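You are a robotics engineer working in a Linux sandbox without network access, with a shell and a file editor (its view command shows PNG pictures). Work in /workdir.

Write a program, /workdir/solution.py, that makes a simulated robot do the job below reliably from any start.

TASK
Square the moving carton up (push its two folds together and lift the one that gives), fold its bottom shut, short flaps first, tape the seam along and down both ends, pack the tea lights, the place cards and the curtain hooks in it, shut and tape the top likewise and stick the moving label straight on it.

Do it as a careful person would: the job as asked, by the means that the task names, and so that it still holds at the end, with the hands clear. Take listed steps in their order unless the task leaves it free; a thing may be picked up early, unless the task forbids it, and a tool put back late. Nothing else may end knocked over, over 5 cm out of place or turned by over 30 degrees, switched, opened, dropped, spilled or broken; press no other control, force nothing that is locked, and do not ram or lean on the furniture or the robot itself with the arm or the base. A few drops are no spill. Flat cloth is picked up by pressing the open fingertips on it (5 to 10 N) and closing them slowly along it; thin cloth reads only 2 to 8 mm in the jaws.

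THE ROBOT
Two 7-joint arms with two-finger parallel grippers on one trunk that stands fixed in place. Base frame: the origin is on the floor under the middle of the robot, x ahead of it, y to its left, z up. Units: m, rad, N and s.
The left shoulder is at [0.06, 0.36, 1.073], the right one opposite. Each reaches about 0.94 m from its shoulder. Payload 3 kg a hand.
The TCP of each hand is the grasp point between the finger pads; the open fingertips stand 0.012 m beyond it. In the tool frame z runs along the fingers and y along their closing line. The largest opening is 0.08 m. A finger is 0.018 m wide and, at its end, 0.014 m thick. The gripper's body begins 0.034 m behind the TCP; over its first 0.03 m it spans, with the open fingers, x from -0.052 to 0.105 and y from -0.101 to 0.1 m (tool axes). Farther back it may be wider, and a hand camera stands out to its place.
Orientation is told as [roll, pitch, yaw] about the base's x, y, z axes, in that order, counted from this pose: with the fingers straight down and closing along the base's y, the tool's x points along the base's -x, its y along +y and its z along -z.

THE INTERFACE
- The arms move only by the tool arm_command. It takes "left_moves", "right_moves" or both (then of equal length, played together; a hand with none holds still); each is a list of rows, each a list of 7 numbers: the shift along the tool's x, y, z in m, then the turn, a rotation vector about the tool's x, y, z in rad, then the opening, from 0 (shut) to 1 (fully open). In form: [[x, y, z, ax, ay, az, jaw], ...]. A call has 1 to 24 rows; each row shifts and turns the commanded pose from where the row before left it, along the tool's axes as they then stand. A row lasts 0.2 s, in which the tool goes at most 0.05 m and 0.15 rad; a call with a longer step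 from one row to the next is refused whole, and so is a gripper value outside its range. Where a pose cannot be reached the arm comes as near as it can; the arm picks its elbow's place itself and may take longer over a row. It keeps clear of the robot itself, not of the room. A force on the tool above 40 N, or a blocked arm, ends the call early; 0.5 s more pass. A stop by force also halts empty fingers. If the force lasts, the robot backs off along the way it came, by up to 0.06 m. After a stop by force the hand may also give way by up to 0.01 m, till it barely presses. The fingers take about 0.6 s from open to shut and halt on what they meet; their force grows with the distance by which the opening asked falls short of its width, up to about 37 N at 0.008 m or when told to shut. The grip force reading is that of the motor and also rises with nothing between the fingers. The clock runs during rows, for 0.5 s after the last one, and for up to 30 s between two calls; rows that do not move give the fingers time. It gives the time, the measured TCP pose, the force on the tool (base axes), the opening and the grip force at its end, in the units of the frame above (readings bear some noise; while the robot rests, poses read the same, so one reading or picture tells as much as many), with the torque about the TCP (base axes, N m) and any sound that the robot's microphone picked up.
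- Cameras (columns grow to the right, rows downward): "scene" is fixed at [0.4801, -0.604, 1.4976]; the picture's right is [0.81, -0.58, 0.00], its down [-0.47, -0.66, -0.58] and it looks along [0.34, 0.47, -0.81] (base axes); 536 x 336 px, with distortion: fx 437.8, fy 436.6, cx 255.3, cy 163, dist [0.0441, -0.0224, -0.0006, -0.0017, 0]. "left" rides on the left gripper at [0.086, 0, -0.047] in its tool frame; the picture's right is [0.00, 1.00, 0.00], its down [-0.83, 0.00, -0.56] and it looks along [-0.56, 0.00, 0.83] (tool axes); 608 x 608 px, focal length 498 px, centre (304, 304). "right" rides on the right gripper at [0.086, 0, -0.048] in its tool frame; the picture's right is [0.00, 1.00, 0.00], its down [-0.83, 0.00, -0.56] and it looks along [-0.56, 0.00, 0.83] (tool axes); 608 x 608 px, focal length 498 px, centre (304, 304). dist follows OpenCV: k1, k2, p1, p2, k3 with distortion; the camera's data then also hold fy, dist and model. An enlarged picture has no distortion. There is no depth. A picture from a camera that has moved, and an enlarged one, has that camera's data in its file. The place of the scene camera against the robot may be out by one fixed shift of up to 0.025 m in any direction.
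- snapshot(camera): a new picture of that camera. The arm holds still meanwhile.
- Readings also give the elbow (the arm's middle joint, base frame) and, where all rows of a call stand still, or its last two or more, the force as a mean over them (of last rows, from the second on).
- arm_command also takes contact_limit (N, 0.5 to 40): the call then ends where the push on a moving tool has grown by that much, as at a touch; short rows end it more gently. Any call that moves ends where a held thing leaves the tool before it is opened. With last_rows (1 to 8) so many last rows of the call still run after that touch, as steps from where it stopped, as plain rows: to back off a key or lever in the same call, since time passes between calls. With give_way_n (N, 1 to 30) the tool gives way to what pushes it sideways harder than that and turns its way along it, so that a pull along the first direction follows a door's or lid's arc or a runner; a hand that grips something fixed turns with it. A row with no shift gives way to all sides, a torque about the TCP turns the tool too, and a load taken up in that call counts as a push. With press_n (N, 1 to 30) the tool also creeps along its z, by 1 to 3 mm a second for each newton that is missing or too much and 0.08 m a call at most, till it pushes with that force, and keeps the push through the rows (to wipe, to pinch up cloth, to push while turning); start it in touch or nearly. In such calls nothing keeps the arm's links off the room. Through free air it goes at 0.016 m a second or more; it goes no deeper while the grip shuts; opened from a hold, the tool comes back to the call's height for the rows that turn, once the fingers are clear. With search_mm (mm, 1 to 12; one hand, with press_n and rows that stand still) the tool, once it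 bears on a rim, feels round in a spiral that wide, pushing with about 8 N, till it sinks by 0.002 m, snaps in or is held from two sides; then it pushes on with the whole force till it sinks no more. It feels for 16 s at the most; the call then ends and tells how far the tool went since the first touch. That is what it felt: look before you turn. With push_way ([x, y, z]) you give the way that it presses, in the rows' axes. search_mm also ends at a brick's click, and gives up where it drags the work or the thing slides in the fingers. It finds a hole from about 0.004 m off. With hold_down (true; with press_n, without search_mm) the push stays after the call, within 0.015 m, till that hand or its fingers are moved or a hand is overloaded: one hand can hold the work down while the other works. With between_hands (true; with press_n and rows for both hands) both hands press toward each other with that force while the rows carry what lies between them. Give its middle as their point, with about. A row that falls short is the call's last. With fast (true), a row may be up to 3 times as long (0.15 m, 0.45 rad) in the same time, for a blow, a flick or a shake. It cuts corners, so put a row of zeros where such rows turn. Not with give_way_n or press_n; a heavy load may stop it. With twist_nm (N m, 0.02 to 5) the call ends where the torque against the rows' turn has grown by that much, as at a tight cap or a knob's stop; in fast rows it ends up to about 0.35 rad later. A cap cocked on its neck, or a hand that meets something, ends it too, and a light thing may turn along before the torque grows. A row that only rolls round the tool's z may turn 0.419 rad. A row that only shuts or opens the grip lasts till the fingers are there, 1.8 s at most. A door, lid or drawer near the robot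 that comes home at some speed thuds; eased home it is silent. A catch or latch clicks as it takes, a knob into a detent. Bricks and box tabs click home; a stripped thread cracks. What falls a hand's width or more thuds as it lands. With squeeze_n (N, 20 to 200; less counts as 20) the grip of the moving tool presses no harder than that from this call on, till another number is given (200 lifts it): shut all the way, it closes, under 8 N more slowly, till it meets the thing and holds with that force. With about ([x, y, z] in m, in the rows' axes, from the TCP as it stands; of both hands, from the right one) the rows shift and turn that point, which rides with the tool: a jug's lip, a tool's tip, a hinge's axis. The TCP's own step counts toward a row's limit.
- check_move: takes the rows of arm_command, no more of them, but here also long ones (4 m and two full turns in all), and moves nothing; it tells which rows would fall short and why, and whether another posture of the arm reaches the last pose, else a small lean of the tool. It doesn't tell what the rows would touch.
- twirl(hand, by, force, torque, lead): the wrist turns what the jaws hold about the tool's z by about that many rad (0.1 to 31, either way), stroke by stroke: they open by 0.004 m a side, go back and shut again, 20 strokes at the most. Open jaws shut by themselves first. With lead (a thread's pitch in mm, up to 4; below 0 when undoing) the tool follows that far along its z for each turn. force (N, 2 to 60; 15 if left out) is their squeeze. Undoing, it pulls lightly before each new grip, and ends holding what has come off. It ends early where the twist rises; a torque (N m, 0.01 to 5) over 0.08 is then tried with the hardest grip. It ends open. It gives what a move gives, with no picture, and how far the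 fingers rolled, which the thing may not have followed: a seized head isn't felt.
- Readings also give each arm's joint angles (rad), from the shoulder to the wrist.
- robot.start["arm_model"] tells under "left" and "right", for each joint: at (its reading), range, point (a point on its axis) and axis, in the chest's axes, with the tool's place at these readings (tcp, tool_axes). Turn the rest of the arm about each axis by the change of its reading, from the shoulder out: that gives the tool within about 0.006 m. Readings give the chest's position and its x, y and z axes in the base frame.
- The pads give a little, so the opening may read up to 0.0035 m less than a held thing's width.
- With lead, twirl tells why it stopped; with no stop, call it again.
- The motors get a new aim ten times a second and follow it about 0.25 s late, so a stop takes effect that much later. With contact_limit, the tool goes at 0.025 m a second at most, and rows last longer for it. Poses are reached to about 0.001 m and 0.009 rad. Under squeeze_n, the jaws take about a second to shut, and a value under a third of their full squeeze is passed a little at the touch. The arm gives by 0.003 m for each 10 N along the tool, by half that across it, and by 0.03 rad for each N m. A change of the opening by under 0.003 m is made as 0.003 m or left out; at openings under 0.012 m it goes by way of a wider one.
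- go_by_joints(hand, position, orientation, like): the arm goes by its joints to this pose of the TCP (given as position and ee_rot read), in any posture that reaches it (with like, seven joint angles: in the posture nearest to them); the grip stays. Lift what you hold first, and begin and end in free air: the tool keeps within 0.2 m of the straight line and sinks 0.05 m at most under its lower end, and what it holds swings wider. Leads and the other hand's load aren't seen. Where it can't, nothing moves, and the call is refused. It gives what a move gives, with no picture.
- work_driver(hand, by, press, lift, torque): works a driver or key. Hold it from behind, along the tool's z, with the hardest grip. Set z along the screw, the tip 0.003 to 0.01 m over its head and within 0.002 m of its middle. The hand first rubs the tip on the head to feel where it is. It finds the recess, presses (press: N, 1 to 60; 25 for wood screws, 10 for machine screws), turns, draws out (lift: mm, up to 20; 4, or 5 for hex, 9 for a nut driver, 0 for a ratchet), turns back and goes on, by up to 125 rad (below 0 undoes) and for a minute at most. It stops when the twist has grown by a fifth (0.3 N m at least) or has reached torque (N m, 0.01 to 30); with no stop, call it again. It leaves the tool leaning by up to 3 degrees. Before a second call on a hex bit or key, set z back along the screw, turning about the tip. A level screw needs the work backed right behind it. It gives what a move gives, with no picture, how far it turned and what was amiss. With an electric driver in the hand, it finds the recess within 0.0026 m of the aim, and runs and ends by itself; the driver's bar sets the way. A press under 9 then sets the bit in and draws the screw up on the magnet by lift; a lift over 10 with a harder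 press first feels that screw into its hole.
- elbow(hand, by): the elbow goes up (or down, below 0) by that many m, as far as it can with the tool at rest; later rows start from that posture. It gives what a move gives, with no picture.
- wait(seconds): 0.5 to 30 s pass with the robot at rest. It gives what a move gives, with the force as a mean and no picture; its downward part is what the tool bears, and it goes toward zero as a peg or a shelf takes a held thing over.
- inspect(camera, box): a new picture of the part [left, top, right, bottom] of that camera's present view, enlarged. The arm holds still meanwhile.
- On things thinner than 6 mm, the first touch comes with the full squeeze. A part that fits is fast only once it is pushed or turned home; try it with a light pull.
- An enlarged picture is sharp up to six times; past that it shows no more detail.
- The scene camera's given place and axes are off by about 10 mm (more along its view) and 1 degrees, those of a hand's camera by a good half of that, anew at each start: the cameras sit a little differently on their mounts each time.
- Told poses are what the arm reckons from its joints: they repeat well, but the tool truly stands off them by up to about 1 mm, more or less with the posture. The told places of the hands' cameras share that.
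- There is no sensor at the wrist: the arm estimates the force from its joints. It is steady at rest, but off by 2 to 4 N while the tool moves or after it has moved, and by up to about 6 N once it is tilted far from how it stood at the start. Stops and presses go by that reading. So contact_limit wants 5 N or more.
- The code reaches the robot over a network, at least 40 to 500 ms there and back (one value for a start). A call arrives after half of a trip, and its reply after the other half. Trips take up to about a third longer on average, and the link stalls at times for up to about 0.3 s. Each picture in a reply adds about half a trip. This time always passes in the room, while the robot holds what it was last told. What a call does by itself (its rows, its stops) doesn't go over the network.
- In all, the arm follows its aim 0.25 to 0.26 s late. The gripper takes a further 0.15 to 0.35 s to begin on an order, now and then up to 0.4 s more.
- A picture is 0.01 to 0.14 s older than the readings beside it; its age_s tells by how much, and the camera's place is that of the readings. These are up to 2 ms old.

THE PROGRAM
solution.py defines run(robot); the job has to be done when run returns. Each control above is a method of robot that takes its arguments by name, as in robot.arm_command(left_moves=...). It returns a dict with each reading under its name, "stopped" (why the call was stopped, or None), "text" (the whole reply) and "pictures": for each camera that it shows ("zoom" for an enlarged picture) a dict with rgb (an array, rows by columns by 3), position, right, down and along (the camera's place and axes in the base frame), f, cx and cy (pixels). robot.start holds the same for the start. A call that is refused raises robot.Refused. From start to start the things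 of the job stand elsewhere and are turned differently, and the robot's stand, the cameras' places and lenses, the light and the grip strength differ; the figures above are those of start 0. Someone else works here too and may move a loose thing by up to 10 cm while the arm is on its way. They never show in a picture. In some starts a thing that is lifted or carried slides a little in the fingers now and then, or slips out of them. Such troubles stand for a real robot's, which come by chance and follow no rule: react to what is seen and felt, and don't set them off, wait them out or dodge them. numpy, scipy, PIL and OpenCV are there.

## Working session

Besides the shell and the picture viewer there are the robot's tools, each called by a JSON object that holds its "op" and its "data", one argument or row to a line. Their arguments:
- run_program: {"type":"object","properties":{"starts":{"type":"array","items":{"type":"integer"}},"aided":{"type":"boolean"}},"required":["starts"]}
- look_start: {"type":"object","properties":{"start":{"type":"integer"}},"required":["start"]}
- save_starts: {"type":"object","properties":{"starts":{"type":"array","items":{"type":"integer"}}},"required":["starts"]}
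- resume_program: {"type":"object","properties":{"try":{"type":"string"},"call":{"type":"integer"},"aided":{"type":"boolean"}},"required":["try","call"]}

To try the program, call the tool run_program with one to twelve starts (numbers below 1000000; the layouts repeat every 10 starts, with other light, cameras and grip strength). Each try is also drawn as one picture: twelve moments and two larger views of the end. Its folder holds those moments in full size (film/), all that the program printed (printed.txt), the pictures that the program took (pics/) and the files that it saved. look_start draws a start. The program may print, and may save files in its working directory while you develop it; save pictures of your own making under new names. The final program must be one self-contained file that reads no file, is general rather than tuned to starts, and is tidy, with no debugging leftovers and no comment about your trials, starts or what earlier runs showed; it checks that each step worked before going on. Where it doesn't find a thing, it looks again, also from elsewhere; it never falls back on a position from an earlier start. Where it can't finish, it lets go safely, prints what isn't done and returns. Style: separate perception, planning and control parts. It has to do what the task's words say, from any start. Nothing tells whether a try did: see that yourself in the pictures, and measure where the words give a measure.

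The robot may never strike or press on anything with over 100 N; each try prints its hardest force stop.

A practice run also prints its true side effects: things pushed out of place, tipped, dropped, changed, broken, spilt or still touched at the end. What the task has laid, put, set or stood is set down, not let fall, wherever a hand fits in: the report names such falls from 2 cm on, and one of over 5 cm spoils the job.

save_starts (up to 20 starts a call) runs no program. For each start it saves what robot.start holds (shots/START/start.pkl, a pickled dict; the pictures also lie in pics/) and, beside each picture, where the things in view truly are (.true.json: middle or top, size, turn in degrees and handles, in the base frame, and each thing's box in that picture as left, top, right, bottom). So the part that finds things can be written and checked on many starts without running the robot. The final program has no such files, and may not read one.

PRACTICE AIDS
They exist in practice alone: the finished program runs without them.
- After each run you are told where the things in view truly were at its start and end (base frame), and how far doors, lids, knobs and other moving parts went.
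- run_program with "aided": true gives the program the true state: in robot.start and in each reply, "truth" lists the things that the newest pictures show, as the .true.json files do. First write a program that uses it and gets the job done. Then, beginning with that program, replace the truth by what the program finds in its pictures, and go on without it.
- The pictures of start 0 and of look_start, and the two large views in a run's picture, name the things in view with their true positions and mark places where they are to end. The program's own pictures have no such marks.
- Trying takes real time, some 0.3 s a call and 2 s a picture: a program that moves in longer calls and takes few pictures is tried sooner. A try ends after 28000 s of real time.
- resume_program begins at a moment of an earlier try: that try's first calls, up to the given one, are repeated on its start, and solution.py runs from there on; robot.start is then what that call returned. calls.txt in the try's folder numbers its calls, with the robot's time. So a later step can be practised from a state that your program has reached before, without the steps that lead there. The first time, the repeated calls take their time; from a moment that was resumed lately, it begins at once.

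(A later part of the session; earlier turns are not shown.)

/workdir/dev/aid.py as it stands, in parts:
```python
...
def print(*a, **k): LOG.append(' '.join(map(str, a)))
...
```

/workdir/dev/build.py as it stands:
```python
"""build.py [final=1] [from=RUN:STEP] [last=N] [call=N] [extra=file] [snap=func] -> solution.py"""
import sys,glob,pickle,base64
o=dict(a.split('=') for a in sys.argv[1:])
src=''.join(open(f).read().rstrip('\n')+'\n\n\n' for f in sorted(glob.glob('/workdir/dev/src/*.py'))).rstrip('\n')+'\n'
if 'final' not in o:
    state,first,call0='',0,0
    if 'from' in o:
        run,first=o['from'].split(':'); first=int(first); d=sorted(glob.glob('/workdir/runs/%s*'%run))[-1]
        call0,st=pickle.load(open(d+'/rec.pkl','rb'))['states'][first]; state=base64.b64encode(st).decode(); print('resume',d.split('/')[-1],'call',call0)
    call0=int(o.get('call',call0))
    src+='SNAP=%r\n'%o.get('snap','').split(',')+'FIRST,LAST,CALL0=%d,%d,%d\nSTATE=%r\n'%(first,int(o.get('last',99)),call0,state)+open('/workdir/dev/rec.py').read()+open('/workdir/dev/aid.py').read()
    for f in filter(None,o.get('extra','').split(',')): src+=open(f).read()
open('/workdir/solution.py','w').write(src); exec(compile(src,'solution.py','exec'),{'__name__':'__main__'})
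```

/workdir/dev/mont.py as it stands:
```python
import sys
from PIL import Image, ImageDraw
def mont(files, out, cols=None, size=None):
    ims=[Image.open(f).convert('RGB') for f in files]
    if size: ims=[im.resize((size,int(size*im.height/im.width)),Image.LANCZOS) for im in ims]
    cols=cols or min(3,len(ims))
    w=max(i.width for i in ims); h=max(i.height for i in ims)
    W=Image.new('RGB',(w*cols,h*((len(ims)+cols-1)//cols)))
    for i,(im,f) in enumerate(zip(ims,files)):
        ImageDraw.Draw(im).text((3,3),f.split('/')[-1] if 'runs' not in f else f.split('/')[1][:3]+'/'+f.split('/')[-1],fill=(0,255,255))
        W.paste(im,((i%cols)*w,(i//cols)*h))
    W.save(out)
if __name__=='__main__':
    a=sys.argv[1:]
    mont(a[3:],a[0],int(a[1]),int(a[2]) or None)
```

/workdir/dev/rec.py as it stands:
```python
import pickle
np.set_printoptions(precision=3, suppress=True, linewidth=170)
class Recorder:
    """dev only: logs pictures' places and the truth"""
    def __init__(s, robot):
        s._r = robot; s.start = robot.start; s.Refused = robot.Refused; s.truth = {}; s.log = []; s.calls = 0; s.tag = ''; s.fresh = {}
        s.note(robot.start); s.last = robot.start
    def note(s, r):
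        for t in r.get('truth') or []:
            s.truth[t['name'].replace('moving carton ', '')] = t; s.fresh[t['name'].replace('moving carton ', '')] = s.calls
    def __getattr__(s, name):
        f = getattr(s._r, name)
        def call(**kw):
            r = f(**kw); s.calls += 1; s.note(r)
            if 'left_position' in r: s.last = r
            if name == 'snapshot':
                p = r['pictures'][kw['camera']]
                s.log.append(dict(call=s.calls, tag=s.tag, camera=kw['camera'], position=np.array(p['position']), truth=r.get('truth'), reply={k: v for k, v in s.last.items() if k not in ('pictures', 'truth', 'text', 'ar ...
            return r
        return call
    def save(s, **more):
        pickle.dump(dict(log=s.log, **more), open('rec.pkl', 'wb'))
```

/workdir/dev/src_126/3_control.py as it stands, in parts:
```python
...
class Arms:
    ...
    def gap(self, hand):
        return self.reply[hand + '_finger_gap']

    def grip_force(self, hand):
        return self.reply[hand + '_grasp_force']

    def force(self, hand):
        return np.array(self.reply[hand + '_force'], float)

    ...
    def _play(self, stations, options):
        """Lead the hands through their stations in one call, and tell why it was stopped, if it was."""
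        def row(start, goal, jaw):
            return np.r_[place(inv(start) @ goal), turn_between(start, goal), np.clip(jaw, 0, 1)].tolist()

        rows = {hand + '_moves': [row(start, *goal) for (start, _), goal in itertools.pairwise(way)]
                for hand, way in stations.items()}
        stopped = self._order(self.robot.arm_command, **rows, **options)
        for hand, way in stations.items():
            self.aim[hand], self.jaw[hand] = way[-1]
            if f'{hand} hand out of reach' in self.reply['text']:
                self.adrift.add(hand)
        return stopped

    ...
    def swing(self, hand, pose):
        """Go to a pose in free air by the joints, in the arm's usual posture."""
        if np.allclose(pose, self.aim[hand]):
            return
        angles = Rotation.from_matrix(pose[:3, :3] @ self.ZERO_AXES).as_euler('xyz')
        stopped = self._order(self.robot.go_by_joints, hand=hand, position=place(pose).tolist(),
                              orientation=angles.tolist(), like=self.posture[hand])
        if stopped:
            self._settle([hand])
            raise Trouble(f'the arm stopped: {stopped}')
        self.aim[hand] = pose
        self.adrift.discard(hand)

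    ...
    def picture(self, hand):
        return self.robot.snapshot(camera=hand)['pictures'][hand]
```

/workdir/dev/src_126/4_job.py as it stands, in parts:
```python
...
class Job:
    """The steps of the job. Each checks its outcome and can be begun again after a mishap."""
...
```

{"op": "run_program", "data": {
  "starts": [154,155,156,157,158,159,160,161]
}}

```text
start 154: the program ran to its end; ended at 1083 s after 414 calls; force stops 0; side effects: none; picture: runs/128_start154/film.png
truly, at the start (base frame, m): moving carton middle [0.796, -0.275, 0.742], turned -94.0 degrees; tea lights middle [0.705, -0.087, 0.77], turned -3.0 degrees; moving carton inside top [0.752, -0.272, 0.823], turned -94.0 degrees; place cards middle [0.674, 0.031, 0.764], turned -89.0 degrees; curtain hooks middle [0.759, 0.034, 0.766], turned -80.0 degrees; moving label middle [0.893, -0.003, 0.824], turned -85.0 degrees; moving carton front bottom flap middle [0.705, -0.269, 0.742], turned to 0.0 degrees (shut 90.0, open 0.0); moving carton left bottom flap middle [0.711, -0.239, 0.748], turned to 0.0 degrees (shut 90.0, open 0.0); moving carton back bottom flap middle [0.695, -0.429, 0.751], turned to 0.0 degrees (shut 90.0, open 0.0); moving carton right bottom flap middle [0.696, -0.459, 0.745], turned to -0.0 degrees (shut 90.0, open 0.0); black felt board middle [0.812, -0.001, 0.744], turned -85.0 degrees; moving carton left wall middle [0.798, -0.245, 0.748], turned to 2.0 degrees (shut 90.0, open 0.0); moving carton back wall middle [0.786, -0.435, 0.751], turned to 178.0 degrees (shut 90.0, open 0.0)
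truly, at the end (base frame, m): moving carton middle [0.676, -0.201, 0.792], turned -3.0 degrees; moving label middle [0.68, -0.243, 0.845], turned -93.0 degrees; moving carton back top flap middle [0.671, -0.324, 0.843], turned to 90.0 degrees (shut 90.0, open 0.0); moving carton front top flap middle [0.674, -0.242, 0.843], turned to 90.2 degrees (shut 90.0, open 0.0); moving carton left top flap middle [0.601, -0.279, 0.839], turned to 89.9 degrees (shut 90.0, open 0.0)
truly, parts that move: moving carton front bottom flap turns from 90 (shut) to 0 (open) degrees: 0 at the start, 0 to 90.3 on the way, 90 at the end; moving carton left bottom flap turns from 90 (shut) to 0 (open) degrees: 0 at the start, 0 to 97.4 on the way, 89.7 at the end; moving carton back bottom flap turns from 90 (shut) to 0 (open) degrees: 0 at the start, -6.5 to 90.3 on the way, 90 at the end; moving carton right bottom flap turns from 90 (shut) to 0 (open) degrees: -0 at the start, -0 to 96.7 on the way, 89.7 at the end; moving carton left wall turns from 90 (shut) to 0 (open) degrees: 2 at the start, 2 to 135 on the way, 89.6 at the end; moving carton back wall turns from 90 (shut) to 0 (open) degrees: 178 at the start, 45 to 178 on the way, 90.4 at the end; moving carton back top flap turns from 90 (shut) to 0 (open) degrees: 0 at the start, -60.2 to 90.3 on the way, 90 at the end; moving carton front top flap turns from 90 (shut) to 0 (open) degrees: 0 at the start, -58.9 to 90.3 on the way, 90.2 at the end
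The carton is packed, taped and labelled.

start 155: the program ran to its end; ended at 1236 s after 479 calls; force stops 0; side effects: none; picture: runs/128_start155/film.png
truly, at the start (base frame, m): moving carton middle [0.721, -0.081, 0.742], turned -79.0 degrees; tea lights middle [0.681, 0.113, 0.77], turned -5.0 degrees; moving carton inside top [0.677, -0.089, 0.823], turned -79.0 degrees; place cards middle [0.655, 0.232, 0.764], turned -91.0 degrees; curtain hooks middle [0.74, 0.231, 0.766], turned -82.0 degrees; moving label middle [0.872, 0.188, 0.824], turned -87.0 degrees; moving carton front bottom flap middle [0.632, -0.098, 0.742], turned to 0.0 degrees (shut 90.0, open 0.0); moving carton left bottom flap middle [0.63, -0.067, 0.748], turned to 0.0 degrees (shut 90.0, open 0.0); moving carton back bottom flap middle [0.662, -0.255, 0.751], turned to 0.0 degrees (shut 90.0, open 0.0); moving carton right bottom flap middle [0.671, -0.284, 0.745], turned to -0.0 degrees (shut 90.0, open 0.0); moving carton left wall middle [0.716, -0.051, 0.748], turned to 2.0 degrees (shut 90.0, open 0.0); moving carton back wall middle [0.752, -0.238, 0.751], turned to 178.0 degrees (shut 90.0, open 0.0); moving carton right wall middle [0.757, -0.267, 0.745], turned to 2.0 degrees (shut 90.0, open 0.0)
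truly, at the end (base frame, m): moving carton middle [0.655, -0.143, 0.792], turned -1.0 degrees; moving label middle [0.659, -0.185, 0.845], turned -91.0 degrees; moving carton back top flap middle [0.653, -0.266, 0.843], turned to 90.0 degrees (shut 90.0, open 0.0); moving carton front top flap middle [0.655, -0.183, 0.843], turned to 90.2 degrees (shut 90.0, open 0.0); moving carton left top flap middle [0.583, -0.223, 0.839], turned to 89.9 degrees (shut 90.0, open 0.0)
truly, parts that move: moving carton front bottom flap turns from 90 (shut) to 0 (open) degrees: 0 at the start, -1 to 90.3 on the way, 90 at the end; moving carton left bottom flap turns from 90 (shut) to 0 (open) degrees: 0 at the start, 0 to 98.8 on the way, 89.7 at the end; moving carton back bottom flap turns from 90 (shut) to 0 (open) degrees: 0 at the start, -4.2 to 90.3 on the way, 90 at the end; moving carton right bottom flap turns from 90 (shut) to 0 (open) degrees: -0 at the start, -0 to 98 on the way, 89.7 at the end; moving carton left wall turns from 90 (shut) to 0 (open) degrees: 2 at the start, 2 to 135 on the way, 90 at the end; moving carton back wall turns from 90 (shut) to 0 (open) degrees: 178 at the start, 45 to 178 on the way, 90 at the end; moving carton right wall turns from 90 (shut) to 0 (open) degrees: 2 at the start, 2 to 135 on the way, 90 at the end; moving carton back top flap turns from 90 (shut) to 0 (open) degrees: 0 at the start, -59.1 to 90.3 on the way, 90 at the end
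Could not pack the curtain hooks: the arm stopped: stopped in row 8 (left hand): the held thing left the tool; the commanded pose is now the measured one
Could not put the tape gun back: the arm stopped: stopped in row 9 (right hand): the held thing left the tool; the commanded pose is now the measured one
The carton is packed, taped and labelled.

start 156: the program ran to its end; ended at 1132 s after 435 calls; force stops 0; side effects: none; picture: runs/128_start156/film.png
truly, at the start (base frame, m): moving carton middle [0.717, -0.151, 0.742], turned -67.0 degrees; tea lights middle [0.668, 0.057, 0.77], turned -5.0 degrees; moving carton inside top [0.676, -0.168, 0.823], turned -67.0 degrees; place cards middle [0.642, 0.176, 0.764], turned -91.0 degrees; curtain hooks middle [0.727, 0.175, 0.766], turned -82.0 degrees; moving label middle [0.859, 0.132, 0.824], turned -87.0 degrees; moving carton front bottom flap middle [0.633, -0.186, 0.742], turned to 0.0 degrees (shut 90.0, open 0.0); moving carton left bottom flap middle [0.625, -0.157, 0.748], turned to 0.0 degrees (shut 90.0, open 0.0); moving carton back bottom flap middle [0.694, -0.334, 0.751], turned to 0.0 degrees (shut 90.0, open 0.0); moving carton right bottom flap middle [0.71, -0.36, 0.745], turned to -0.0 degrees (shut 90.0, open 0.0); moving carton left wall middle [0.706, -0.123, 0.748], turned to 2.0 degrees (shut 90.0, open 0.0); moving carton back wall middle [0.779, -0.299, 0.751], turned to 178.0 degrees (shut 90.0, open 0.0); moving carton right wall middle [0.79, -0.327, 0.745], turned to 2.0 degrees (shut 90.0, open 0.0); moving carton left top flap middle [0.787, -0.09, 0.748], turned to 0.0 degrees (shut 90.0, open 0.0); moving carton front top flap middle [0.802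, -0.116, 0.742], turned to 0.0 degrees (shut 90.0, open 0.0); red tape gun middle [0.771, -0.497, 0.769], turned 10.0 degrees
truly, at the end (base frame, m): moving carton middle [0.663, -0.143, 0.792], turned -2.0 degrees; moving label middle [0.666, -0.185, 0.845], turned -91.0 degrees; moving carton back top flap middle [0.659, -0.266, 0.843], turned to 90.0 degrees (shut 90.0, open 0.0); moving carton left top flap middle [0.589, -0.223, 0.839], turned to 89.9 degrees (shut 90.0, open 0.0); moving carton front top flap middle [0.662, -0.183, 0.843], turned to 90.2 degrees (shut 90.0, open 0.0)
truly, parts that move: moving carton front bottom flap turns from 90 (shut) to 0 (open) degrees: 0 at the start, 0 to 90.3 on the way, 90 at the end; moving carton left bottom flap turns from 90 (shut) to 0 (open) degrees: 0 at the start, 0 to 97.6 on the way, 89.7 at the end; moving carton back bottom flap turns from 90 (shut) to 0 (open) degrees: 0 at the start, -6.3 to 90.3 on the way, 90 at the end; moving carton right bottom flap turns from 90 (shut) to 0 (open) degrees: -0 at the start, -0 to 97.2 on the way, 89.7 at the end; moving carton left wall turns from 90 (shut) to 0 (open) degrees: 2 at the start, 2 to 135 on the way, 89.9 at the end; moving carton back wall turns from 90 (shut) to 0 (open) degrees: 178 at the start, 45 to 178 on the way, 90.1 at the end; moving carton right wall turns from 90 (shut) to 0 (open) degrees: 2 at the start, 2 to 135 on the way, 89.9 at the end; moving carton left top flap turns from 90 (shut) to 0 (open) degrees: 0 at the start, 0 to 96.5 on the way, 89.9 at the end
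Could not pack the place cards: the place cards are off the middle of the grip
The carton is packed, taped and labelled.

start 157: the program ran to its end; ended at 1391 s after 559 calls; force stops 0; side effects: none; picture: runs/128_start157/film.png
truly, at the start (base frame, m): moving carton middle [0.733, -0.237, 0.742], turned -98.0 degrees; tea lights middle [0.66, -0.034, 0.77], turned -4.0 degrees; moving carton inside top [0.689, -0.231, 0.823], turned -98.0 degrees; place cards middle [0.632, 0.085, 0.764], turned -90.0 degrees; curtain hooks middle [0.718, 0.085, 0.766], turned -81.0 degrees; moving label middle [0.851, 0.044, 0.824], turned -86.0 degrees; moving carton back bottom flap middle [0.621, -0.383, 0.751], turned to 0.0 degrees (shut 90.0, open 0.0); black felt board middle [0.77, 0.049, 0.744], turned -86.0 degrees; moving carton front bottom flap middle [0.643, -0.225, 0.742], turned to 0.0 degrees (shut 90.0, open 0.0); moving carton left bottom flap middle [0.651, -0.196, 0.748], turned to 0.0 degrees (shut 90.0, open 0.0); moving carton right bottom flap middle [0.621, -0.414, 0.745], turned to -0.0 degrees (shut 90.0, open 0.0); label feeder middle [0.877, 0.046, 0.786], turned -86.0 degrees; moving carton back wall middle [0.711, -0.396, 0.751], turned to 178.0 degrees (shut 90.0, open 0.0); moving carton left wall middle [0.737, -0.208, 0.748], turned to 2.0 degrees (shut 90.0, open 0.0); moving carton right wall middle [0.707, -0.426, 0.745], turned to 2.0 degrees (shut 90.0, open 0.0); moving carton back top flap middle [0.802, -0.408, 0.751], turned to 0.0 degrees (shut 90.0, open 0.0)
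truly, at the end (base frame, m): moving carton middle [0.643, -0.181, 0.792], turned -5.0 degrees; moving label middle [0.643, -0.226, 0.845], turned -95.0 degrees; moving carton back top flap middle [0.634, -0.304, 0.843], turned to 90.0 degrees (shut 90.0, open 0.0); moving carton front top flap middle [0.64, -0.221, 0.843], turned to 90.2 degrees (shut 90.0, open 0.0); moving carton left top flap middle [0.566, -0.257, 0.839], turned to 89.9 degrees (shut 90.0, open 0.0)
truly, parts that move: moving carton back bottom flap turns from 90 (shut) to 0 (open) degrees: 0 at the start, -3.9 to 90.3 on the way, 90 at the end; moving carton front bottom flap turns from 90 (shut) to 0 (open) degrees: 0 at the start, -0.3 to 90.3 on the way, 90 at the end; moving carton left bottom flap turns from 90 (shut) to 0 (open) degrees: 0 at the start, 0 to 97.4 on the way, 89.7 at the end; moving carton right bottom flap turns from 90 (shut) to 0 (open) degrees: -0 at the start, -0 to 97.1 on the way, 89.7 at the end; moving carton back wall turns from 90 (shut) to 0 (open) degrees: 178 at the start, 45 to 178 on the way, 90.2 at the end; moving carton left wall turns from 90 (shut) to 0 (open) degrees: 2 at the start, 2 to 135 on the way, 89.8 at the end; moving carton right wall turns from 90 (shut) to 0 (open) degrees: 2 at the start, 2 to 135 on the way, 89.8 at the end; moving carton back top flap turns from 90 (shut) to 0 (open) degrees: 0 at the start, -59.7 to 90.3 on the way, 90 at the end
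Could not tape the bottom: the strip did not stick all the way
Could not tape the bottom: the strip did not stick all the way
Could not lay the tape gun aside: it does not lie in its place
The carton is packed, taped and labelled.

start 158: the program ran to its end; ended at 1043 s after 407 calls; force stops 0; side effects: none; picture: runs/128_start158/film.png
truly, at the start (base frame, m): moving carton middle [0.71, -0.219, 0.742], turned -95.0 degrees; tea lights middle [0.635, 0.021, 0.77], turned -7.0 degrees; moving carton inside top [0.666, -0.215, 0.823], turned -95.0 degrees; place cards middle [0.614, 0.14, 0.764], turned -93.0 degrees; curtain hooks middle [0.699, 0.136, 0.766], turned -84.0 degrees; moving label middle [0.83, 0.088, 0.824], turned -89.0 degrees; moving carton back bottom flap middle [0.606, -0.37, 0.751], turned to 0.0 degrees (shut 90.0, open 0.0); moving carton front bottom flap middle [0.619, -0.211, 0.742], turned to 0.0 degrees (shut 90.0, open 0.0); moving carton left bottom flap middle [0.626, -0.181, 0.748], turned to 0.0 degrees (shut 90.0, open 0.0); black felt board middle [0.749, 0.097, 0.744], turned -89.0 degrees; moving carton right bottom flap middle [0.607, -0.4, 0.745], turned to -0.0 degrees (shut 90.0, open 0.0); moving carton back wall middle [0.697, -0.378, 0.751], turned to 178.0 degrees (shut 90.0, open 0.0); moving carton left wall middle [0.713, -0.188, 0.748], turned to 2.0 degrees (shut 90.0, open 0.0); moving carton right wall middle [0.694, -0.408, 0.745], turned to 2.0 degrees (shut 90.0, open 0.0); label feeder middle [0.856, 0.088, 0.786], turned -89.0 degrees
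truly, at the end (base frame, m): moving carton middle [0.649, -0.141, 0.792], turned 1.0 degrees; moving label middle [0.651, -0.184, 0.845], turned -88.0 degrees; moving carton back top flap middle [0.646, -0.264, 0.843], turned to 90.0 degrees (shut 90.0, open 0.0); moving carton left top flap middle [0.577, -0.226, 0.839], turned to 89.9 degrees (shut 90.0, open 0.0); moving carton front top flap middle [0.65, -0.182, 0.843], turned to 90.2 degrees (shut 90.0, open 0.0)
truly, parts that move: moving carton back bottom flap turns from 90 (shut) to 0 (open) degrees: 0 at the start, -5.5 to 90.3 on the way, 90 at the end; moving carton front bottom flap turns from 90 (shut) to 0 (open) degrees: 0 at the start, -0.8 to 90.3 on the way, 90 at the end; moving carton left bottom flap turns from 90 (shut) to 0 (open) degrees: 0 at the start, 0 to 96.8 on the way, 89.7 at the end; moving carton right bottom flap turns from 90 (shut) to 0 (open) degrees: -0 at the start, -0 to 96.9 on the way, 89.7 at the end; moving carton back wall turns from 90 (shut) to 0 (open) degrees: 178 at the start, 45 to 178 on the way, 88 at the end; moving carton left wall turns from 90 (shut) to 0 (open) degrees: 2 at the start, 2 to 135 on the way, 92 at the end; moving carton right wall turns from 90 (shut) to 0 (open) degrees: 2 at the start, 2 to 135 on the way, 92 at the end; moving carton back top flap turns from 90 (shut) to 0 (open) degrees: 0 at the start, -60.1 to 90.3 on the way, 90 at the end
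The carton is packed, taped and labelled.

start 159: the program ran to its end; ended at 1172 s after 411 calls; force stops 0; side effects: none; picture: runs/128_start159/film.png
truly, at the start (base frame, m): moving carton middle [0.725, -0.131, 0.742], turned -89.0 degrees; tea lights middle [0.657, 0.054, 0.77], turned -5.0 degrees; moving carton inside top [0.68, -0.131, 0.823], turned -89.0 degrees; place cards middle [0.631, 0.172, 0.764], turned -91.0 degrees; curtain hooks middle [0.716, 0.172, 0.766], turned -82.0 degrees; moving label middle [0.848, 0.129, 0.824], turned -87.0 degrees; moving carton back bottom flap middle [0.637, -0.292, 0.751], turned to 0.0 degrees (shut 90.0, open 0.0); moving carton right bottom flap middle [0.641, -0.322, 0.745], turned to -0.0 degrees (shut 90.0, open 0.0); moving carton front bottom flap middle [0.633, -0.132, 0.742], turned to 0.0 degrees (shut 90.0, open 0.0); moving carton back wall middle [0.728, -0.29, 0.751], turned to 178.0 degrees (shut 90.0, open 0.0); moving carton left bottom flap middle [0.637, -0.102, 0.748], turned to 0.0 degrees (shut 90.0, open 0.0); moving carton right wall middle [0.728, -0.321, 0.745], turned to 2.0 degrees (shut 90.0, open 0.0); moving carton left wall middle [0.724, -0.1, 0.748], turned to 2.0 degrees (shut 90.0, open 0.0); moving carton back top flap middle [0.819, -0.289, 0.751], turned to 0.0 degrees (shut 90.0, open 0.0); black felt board middle [0.768, 0.135, 0.744], turned -87.0 degrees; moving carton front top flap middle [0.816, -0.129, 0.742], turned to 0.0 degrees (shut 90.0, open 0.0)
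truly, at the end (base frame, m): moving carton middle [0.66, -0.144, 0.792], turned -2.0 degrees; moving label middle [0.662, -0.186, 0.845], turned -92.0 degrees; moving carton back top flap middle [0.655, -0.267, 0.843], turned to 90.0 degrees (shut 90.0, open 0.0); moving carton left top flap middle [0.586, -0.224, 0.839], turned to 89.9 degrees (shut 90.0, open 0.0); moving carton front top flap middle [0.658, -0.185, 0.843], turned to 90.2 degrees (shut 90.0, open 0.0)
truly, parts that move: moving carton back bottom flap turns from 90 (shut) to 0 (open) degrees: 0 at the start, -4 to 90.3 on the way, 90 at the end; moving carton right bottom flap turns from 90 (shut) to 0 (open) degrees: -0 at the start, -0 to 97.5 on the way, 89.7 at the end; moving carton front bottom flap turns from 90 (shut) to 0 (open) degrees: 0 at the start, -0.3 to 90.3 on the way, 90 at the end; moving carton back wall turns from 90 (shut) to 0 (open) degrees: 178 at the start, 45 to 178 on the way, 90.1 at the end; moving carton left bottom flap turns from 90 (shut) to 0 (open) degrees: 0 at the start, 0 to 98.1 on the way, 89.7 at the end; moving carton right wall turns from 90 (shut) to 0 (open) degrees: 2 at the start, 2 to 135 on the way, 89.9 at the end; moving carton left wall turns from 90 (shut) to 0 (open) degrees: 2 at the start, 2 to 135 on the way, 89.9 at the end; moving carton back top flap turns from 90 (shut) to 0 (open) degrees: 0 at the start, -60.3 to 90.3 on the way, 90 at the end
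The carton is packed, taped and labelled.

start 160: the program ran to its end; ended at 1201 s after 435 calls; force stops 0; side effects: none; picture: runs/128_start160/film.png
truly, at the start (base frame, m): moving carton middle [0.738, -0.127, 0.742], turned -94.0 degrees; tea lights middle [0.657, 0.07, 0.77], turned -7.0 degrees; moving carton inside top [0.693, -0.124, 0.823], turned -94.0 degrees; place cards middle [0.636, 0.19, 0.764], turned -93.0 degrees; curtain hooks middle [0.721, 0.186, 0.766], turned -84.0 degrees; moving label middle [0.851, 0.138, 0.824], turned -89.0 degrees; moving carton back bottom flap middle [0.637, -0.281, 0.751], turned to 0.0 degrees (shut 90.0, open 0.0); moving carton right bottom flap middle [0.639, -0.311, 0.745], turned to -0.0 degrees (shut 90.0, open 0.0); moving carton front bottom flap middle [0.647, -0.121, 0.742], turned to 0.0 degrees (shut 90.0, open 0.0); moving carton left bottom flap middle [0.652, -0.091, 0.748], turned to 0.0 degrees (shut 90.0, open 0.0); moving carton back wall middle [0.728, -0.286, 0.751], turned to 178.0 degrees (shut 90.0, open 0.0); black felt board middle [0.771, 0.147, 0.744], turned -89.0 degrees; moving carton right wall middle [0.726, -0.317, 0.745], turned to 2.0 degrees (shut 90.0, open 0.0); moving carton left wall middle [0.74, -0.097, 0.748], turned to 2.0 degrees (shut 90.0, open 0.0); label feeder middle [0.877, 0.138, 0.786], turned -89.0 degrees; moving carton back top flap middle [0.819, -0.292, 0.751], turned to 0.0 degrees (shut 90.0, open 0.0)
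truly, at the end (base frame, m): moving carton middle [0.667, -0.139, 0.792], turned -1.0 degrees; moving label middle [0.669, -0.182, 0.845], turned -91.0 degrees; moving carton back top flap middle [0.659, -0.262, 0.843], turned to 90.0 degrees (shut 90.0, open 0.0); moving carton front top flap middle [0.666, -0.18, 0.843], turned to 90.2 degrees (shut 90.0, open 0.0); moving carton left top flap middle [0.591, -0.222, 0.839], turned to 89.9 degrees (shut 90.0, open 0.0)
truly, parts that move: moving carton back bottom flap turns from 90 (shut) to 0 (open) degrees: 0 at the start, -4.6 to 90.3 on the way, 90 at the end; moving carton right bottom flap turns from 90 (shut) to 0 (open) degrees: -0 at the start, -0 to 97.2 on the way, 89.7 at the end; moving carton front bottom flap turns from 90 (shut) to 0 (open) degrees: 0 at the start, -0.3 to 90.3 on the way, 90 at the end; moving carton left bottom flap turns from 90 (shut) to 0 (open) degrees: 0 at the start, 0 to 97.6 on the way, 89.7 at the end; moving carton back wall turns from 90 (shut) to 0 (open) degrees: 178 at the start, 45 to 178 on the way, 88 at the end; moving carton right wall turns from 90 (shut) to 0 (open) degrees: 2 at the start, 2 to 135 on the way, 92 at the end; moving carton left wall turns from 90 (shut) to 0 (open) degrees: 2 at the start, 2 to 135 on the way, 92 at the end; moving carton back top flap turns from 90 (shut) to 0 (open) degrees: 0 at the start, -59.4 to 90.3 on the way, 90 at the end
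Could not pack the curtain hooks: the arm stopped: stopped in row 4 (right hand): the held thing left the tool; the commanded pose is now the measured one
The carton is packed, taped and labelled.

start 161: the program ran to its end; ended at 1193 s after 462 calls; force stops 0; side effects: none; picture: runs/128_start161/film.png
truly, at the start (base frame, m): moving carton middle [0.736, -0.14, 0.742], turned -93.0 degrees; tea lights middle [0.671, 0.053, 0.77], turned -6.0 degrees; moving carton inside top [0.691, -0.138, 0.823], turned -93.0 degrees; place cards middle [0.647, 0.172, 0.764], turned -92.0 degrees; curtain hooks middle [0.732, 0.171, 0.766], turned -83.0 degrees; moving label middle [0.864, 0.126, 0.824], turned -88.0 degrees; moving carton back bottom flap middle [0.636, -0.295, 0.751], turned to 0.0 degrees (shut 90.0, open 0.0); moving carton right bottom flap middle [0.639, -0.325, 0.745], turned to -0.0 degrees (shut 90.0, open 0.0); moving carton front bottom flap middle [0.645, -0.135, 0.742], turned to 0.0 degrees (shut 90.0, open 0.0); moving carton left bottom flap middle [0.65, -0.105, 0.748], turned to 0.0 degrees (shut 90.0, open 0.0); moving carton back wall middle [0.727, -0.3, 0.751], turned to 178.0 degrees (shut 90.0, open 0.0); moving carton right wall middle [0.726, -0.33, 0.745], turned to 2.0 degrees (shut 90.0, open 0.0); moving carton left wall middle [0.738, -0.11, 0.748], turned to 2.0 degrees (shut 90.0, open 0.0); moving carton back top flap middle [0.819, -0.305, 0.751], turned to 0.0 degrees (shut 90.0, open 0.0); black felt board middle [0.783, 0.133, 0.744], turned -88.0 degrees; moving carton right top flap middle [0.813, -0.335, 0.745], turned to -0.0 degrees (shut 90.0, open 0.0)
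truly, at the end (base frame, m): moving carton middle [0.66, -0.143, 0.792], turned -1.0 degrees; moving label middle [0.661, -0.185, 0.845], turned -91.0 degrees; moving carton back top flap middle [0.653, -0.266, 0.843], turned to 90.0 degrees (shut 90.0, open 0.0); moving carton left top flap middle [0.585, -0.226, 0.839], turned to 89.9 degrees (shut 90.0, open 0.0); moving carton front top flap middle [0.66, -0.184, 0.843], turned to 90.2 degrees (shut 90.0, open 0.0)
truly, parts that move: moving carton back bottom flap turns from 90 (shut) to 0 (open) degrees: 0 at the start, -5.2 to 90.3 on the way, 90 at the end; moving carton right bottom flap turns from 90 (shut) to 0 (open) degrees: -0 at the start, -0 to 96.8 on the way, 89.7 at the end; moving carton front bottom flap turns from 90 (shut) to 0 (open) degrees: 0 at the start, -0.3 to 90.3 on the way, 90 at the end; moving carton left bottom flap turns from 90 (shut) to 0 (open) degrees: 0 at the start, 0 to 96.7 on the way, 89.7 at the end; moving carton back wall turns from 90 (shut) to 0 (open) degrees: 178 at the start, 45 to 178 on the way, 88 at the end; moving carton right wall turns from 90 (shut) to 0 (open) degrees: 2 at the start, 2 to 135 on the way, 92 at the end; moving carton left wall turns from 90 (shut) to 0 (open) degrees: 2 at the start, 2 to 135 on the way, 92 at the end; moving carton back top flap turns from 90 (shut) to 0 (open) degrees: 0 at the start, -60.2 to 90.3 on the way, 90 at the end
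Could not pack the tea lights: the arm stopped: stopped in row 4 (right hand): the held thing left the tool; the commanded pose is now the measured one
The carton is packed, taped and labelled.
```

```bash
cd /workdir; awk 'NR>=124 && NR<=275 {printf "%s %s %s;", $1,$2,$4}' runs/128_start157/calls.txt | sed 's/arm_command/ac/g; s/go_by_joints/gbj/g; s/snapshot/SNAP/g'; echo; ls runs/128_start157/pics | grep png | sed -n 35,85p | tr '\n' ' '
```

```text
124 355.9 SNAP;125 356.0 SNAP;126 359.7 ac;127 362.8 gbj;128 362.9 SNAP;129 365.2 ac;130 367.8 ac;131 370.0 ac;132 371.4 ac;133 373.6 ac;134 377.2 ac;135 380.8 ac;136 382.6 ac;137 384.0 gbj;138 384.1 SNAP;139 385.7 gbj;140 385.7 SNAP;141 389.4 ac;142 393.8 ac;143 396.0 ac;144 398.0 ac;145 400.5 ac;146 404.1 ac;147 409.5 ac;148 411.5 ac;149 414.1 gbj;150 414.1 SNAP;151 417.1 ac;152 419.3 ac;153 422.5 ac;154 425.7 ac;155 430.7 ac;156 435.0 ac;157 439.2 ac;158 443.6 ac;159 447.9 ac;160 449.5 ac;161 452.2 ac;162 453.1 gbj;163 453.8 ac;164 455.2 ac;165 456.4 ac;166 457.2 ac;167 458.0 ac;168 458.9 ac;169 459.7 gbj;170 463.3 ac;171 467.1 ac;172 469.2 ac;173 471.0 ac;174 472.6 ac;175 475.6 gbj;176 477.4 gbj;177 477.5 SNAP;178 477.6 SNAP;179 480.6 ac;180 483.7 gbj;181 483.8 SNAP;182 486.1 ac;183 488.7 ac;184 490.7 ac;185 492.1 ac;186 494.4 ac;187 498.0 ac;188 501.4 ac;189 502.7 ac;190 504.0 gbj;191 504.1 SNAP;192 505.6 gbj;193 505.7 SNAP;194 508.9 ac;195 513.3 ac;196 515.5 ac;197 517.5 ac;198 520.2 ac;199 523.7 ac;200 529.2 ac;201 531.1 ac;202 533.8 gbj;203 533.8 SNAP;204 537.6 ac;205 539.7 ac;206 542.9 ac;207 546.1 ac;208 551.2 ac;209 555.6 ac;210 559.8 ac;211 564.1 ac;212 568.5 ac;213 569.9 ac;214 572.6 ac;215 573.5 gbj;216 574.3 ac;217 576.5 ac;218 577.6 ac;219 578.4 ac;220 579.3 ac;221 580.0 ac;222 580.9 gbj;223 584.2 ac;224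 587.8 ac;225 589.9 ac;226 591.7 ac;227 593.4 ac;228 596.5 gbj;229 598.2 gbj;230 598.3 SNAP;231 598.4 SNAP;232 601.5 ac;233 604.5 gbj;234 604.6 SNAP;235 606.2 ac;236 607.3 gbj;237 607.3 SNAP;238 609.8 ac;239 612.4 ac;240 614.6 ac;241 615.9 ac;242 618.5 ac;243 621.5 ac;244 623.6 ac;245 626.3 ac;246 627.8 ac;247 629.6 ac;248 630.9 gbj;249 630.9 SNAP;250 635.9 ac;251 637.5 ac;252 639.5 ac;253 640.6 ac;254 641.8 ac;255 643.4 ac;256 646.5 gbj;257 649.4 gbj;258 649.7 SNAP;259 649.8 SNAP;260 652.8 ac;261 655.8 gbj;262 655.9 SNAP;263 658.3 ac;264 660.8 ac;265 663.0 ac;266 664.4 ac;267 666.6 ac;268 670.1 ac;269 673.5 ac;270 675.3 ac;271 676.7 gbj;272 676.8 SNAP;273 678.3 gbj;274 678.4 SNAP;275 682.1 ac;
129_left.png 130_right.png 138_left.png 139_right.png 152_left.png 153_right.png 157_right.png 168_left.png 170_left.png 181_left.png 211_left.png 212_right.png 215_right.png 226_left.png 228_left.png 239_left.png 268_left.png 269_right.png 272_right.png 275_right.png 288_right.png 297_left.png 298_right.png 302_right.png 312_left.png 314_left.png 325_left.png 340_left.png 341_left.png 349_right.png 359_left.png 360_right.png 363_right.png 375_right.png 378_left.png 379_right.png 394_left.png 395_right.png 398_left.png 400_left.png 401_right.png 407_left.png 408_right.png 410_left.png 414_right.png 418_right.png 427_left.png 428_right.png 429_left.png 430_right.png 432_left.png 
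```

```bash
cd /workdir; P=runs/128_start157/pics; python3 dev/mont.py v/a.png 4 480 $P/168_left.png $P/181_left.png $P/211_left.png $P/212_right.png $P/239_left.png $P/268_left.png $P/269_right.png $P/272_right.png $P/275_right.png $P/288_right.png $P/340_left.png $P/360_right.png
```

```text
(no output)
```

View /workdir/v/a.png

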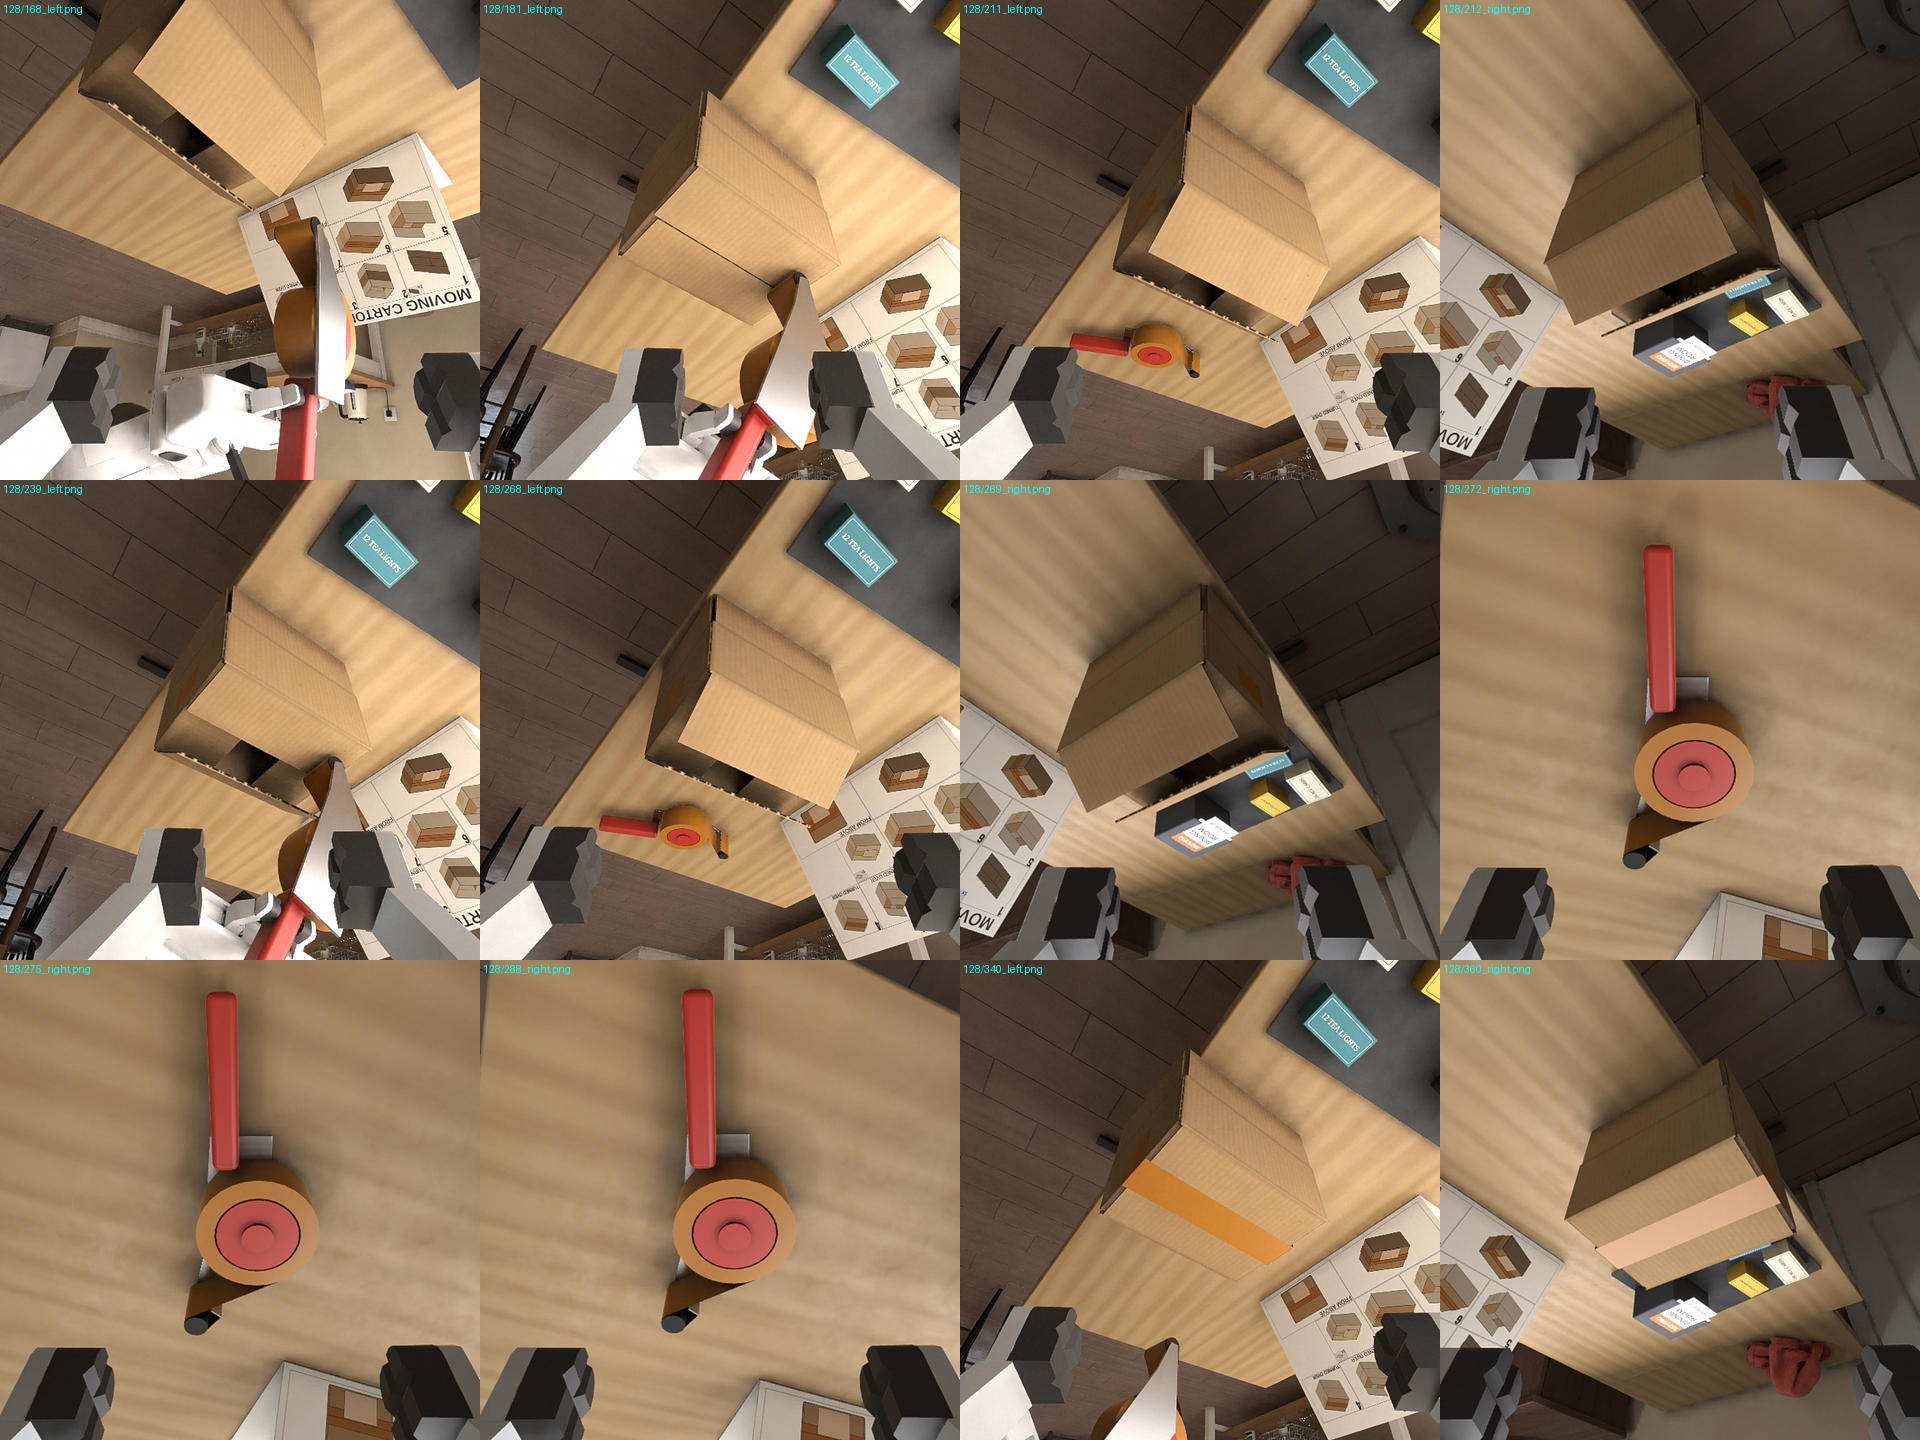

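```bash
cd /workdir; cat > dev/wk.py <<'E'
_tg = Job.take_gun
def take_gun(self, grip):
    _tg(self, grip); print('  grip force %.1f weak %.2f' % (self.arms.grip_force('right'), self.weakness))
Job.take_gun = take_gun
_dg = Job.draw_gun
def draw_gun(self, stations):
    h = _dg(self, stations); a = self.arms
    print('    draw', np.round(stations[-1], 3), 'F', np.round(a.force('right'), 1), 'T', np.round(a.reply['right_torque'], 2), 'gap %.4f' % a.gap('right'), 'gf %.0f' % a.grip_force('right'), 'L', np.round(a.force('left'), 0), h.replace('heard:', ''))
    return h
Job.draw_gun = draw_gun
E
python3 dev/build.py last=9 extra=dev/wk.py
```

```text
(no output)
```

{"op": "run_program", "data": {
  "starts": [157],
  "aided": true
}}

```text
start 157: the program ran to its end; ended at 465 s after 174 calls; force stops 0; side effects: tape gun is still touched; picture: runs/129_start157/film.png
truly, at the start (base frame, m): moving carton middle [0.733, -0.237, 0.742], turned -98.0 degrees; tea lights middle [0.66, -0.034, 0.77], turned -4.0 degrees; moving carton inside top [0.689, -0.231, 0.823], turned -98.0 degrees; place cards middle [0.632, 0.085, 0.764], turned -90.0 degrees; curtain hooks middle [0.718, 0.085, 0.766], turned -81.0 degrees; moving label middle [0.851, 0.044, 0.824], turned -86.0 degrees; moving carton back bottom flap middle [0.621, -0.383, 0.751], turned to 0.0 degrees (shut 90.0, open 0.0); black felt board middle [0.77, 0.049, 0.744], turned -86.0 degrees; moving carton front bottom flap middle [0.643, -0.225, 0.742], turned to 0.0 degrees (shut 90.0, open 0.0); moving carton left bottom flap middle [0.651, -0.196, 0.748], turned to 0.0 degrees (shut 90.0, open 0.0); moving carton right bottom flap middle [0.621, -0.414, 0.745],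 turned to -0.0 degrees (shut 90.0, open 0.0); label feeder middle [0.877, 0.046, 0.786], turned -86.0 degrees; moving carton back wall middle [0.711, -0.396, 0.751], turned to 178.0 degrees (shut 90.0, open 0.0); moving carton left wall middle [0.737, -0.208, 0.748], turned to 2.0 degrees (shut 90.0, open 0.0); moving carton right wall middle [0.707, -0.426, 0.745], turned to 2.0 degrees (shut 90.0, open 0.0); moving carton back top flap middle [0.802, -0.408, 0.751], turned to 0.0 degrees (shut 90.0, open 0.0)
truly, at the end (base frame, m): moving carton middle [0.641, -0.179, 0.871], turned 176.0 degrees; tea lights middle [0.66, -0.034, 0.77], turned -4.0 degrees; moving carton inside top [0.635, -0.261, 0.916], turned 176.0 degrees; place cards middle [0.632, 0.085, 0.764], turned -90.0 degrees; curtain hooks middle [0.718, 0.085, 0.766], turned -81.0 degrees; moving label middle [0.851, 0.044, 0.824], turned -86.0 degrees; red tape gun middle [0.646, -0.465, 1.14], turned -4.0 degrees; moving carton back bottom flap middle [0.638, -0.302, 0.922], turned to 90.2 degrees (shut 90.0, open 0.0); moving carton back wall middle [0.635, -0.343, 0.871], turned to 87.9 degrees (shut 90.0, open 0.0); moving carton right bottom flap middle [0.567, -0.254, 0.918], turned to 90.0 degrees (shut 90.0, open 0.0); moving carton left bottom flap middle [0.709, -0.268, 0.918], turned to 90.0 degrees (shut 90.0, open 0.0); moving carton front bottom flap middle [0.638, -0.22, 0.922], turned to 90.3 degrees (shut 90.0, open 0.0); moving carton right wall middle [0.526, -0.252, 0.871], turned to 92.1 degrees (shut 90.0, open 0.0); moving carton left wall middle [0.75, -0.27, 0.871], turned to 92.1 degrees (shut 90.0, open 0.0); moving carton back top flap middle [0.635, -0.342, 0.78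], turned to 0.6 degrees (shut 90.0, open 0.0); moving carton right top flap middle [0.527, -0.252, 0.784], turned to -0.0 degrees (shut 90.0, open 0.0)
truly, parts that move: moving carton back bottom flap turns from 90 (shut) to 0 (open) degrees: 0 at the start, -5.2 to 90.3 on the way, 90.2 at the end; moving carton front bottom flap turns from 90 (shut) to 0 (open) degrees: 0 at the start, -0.3 to 90.3 on the way, 90.3 at the end; moving carton left bottom flap turns from 90 (shut) to 0 (open) degrees: 0 at the start, 0 to 97.4 on the way, 90 at the end; moving carton right bottom flap turns from 90 (shut) to 0 (open) degrees: -0 at the start, -0 to 97 on the way, 90 at the end; moving carton back wall turns from 90 (shut) to 0 (open) degrees: 178 at the start, 45 to 178 on the way, 87.9 at the end; moving carton left wall turns from 90 (shut) to 0 (open) degrees: 2 at the start, 2 to 135 on the way, 92.1 at the end; moving carton right wall turns from 90 (shut) to 0 (open) degrees: 2 at the start, 2 to 135 on the way, 92.1 at the end; moving carton back top flap turns from 90 (shut) to 0 (open) degrees: 0 at the start, -0.5 to 4.2 on the way, 0.6 at the end
OK
```

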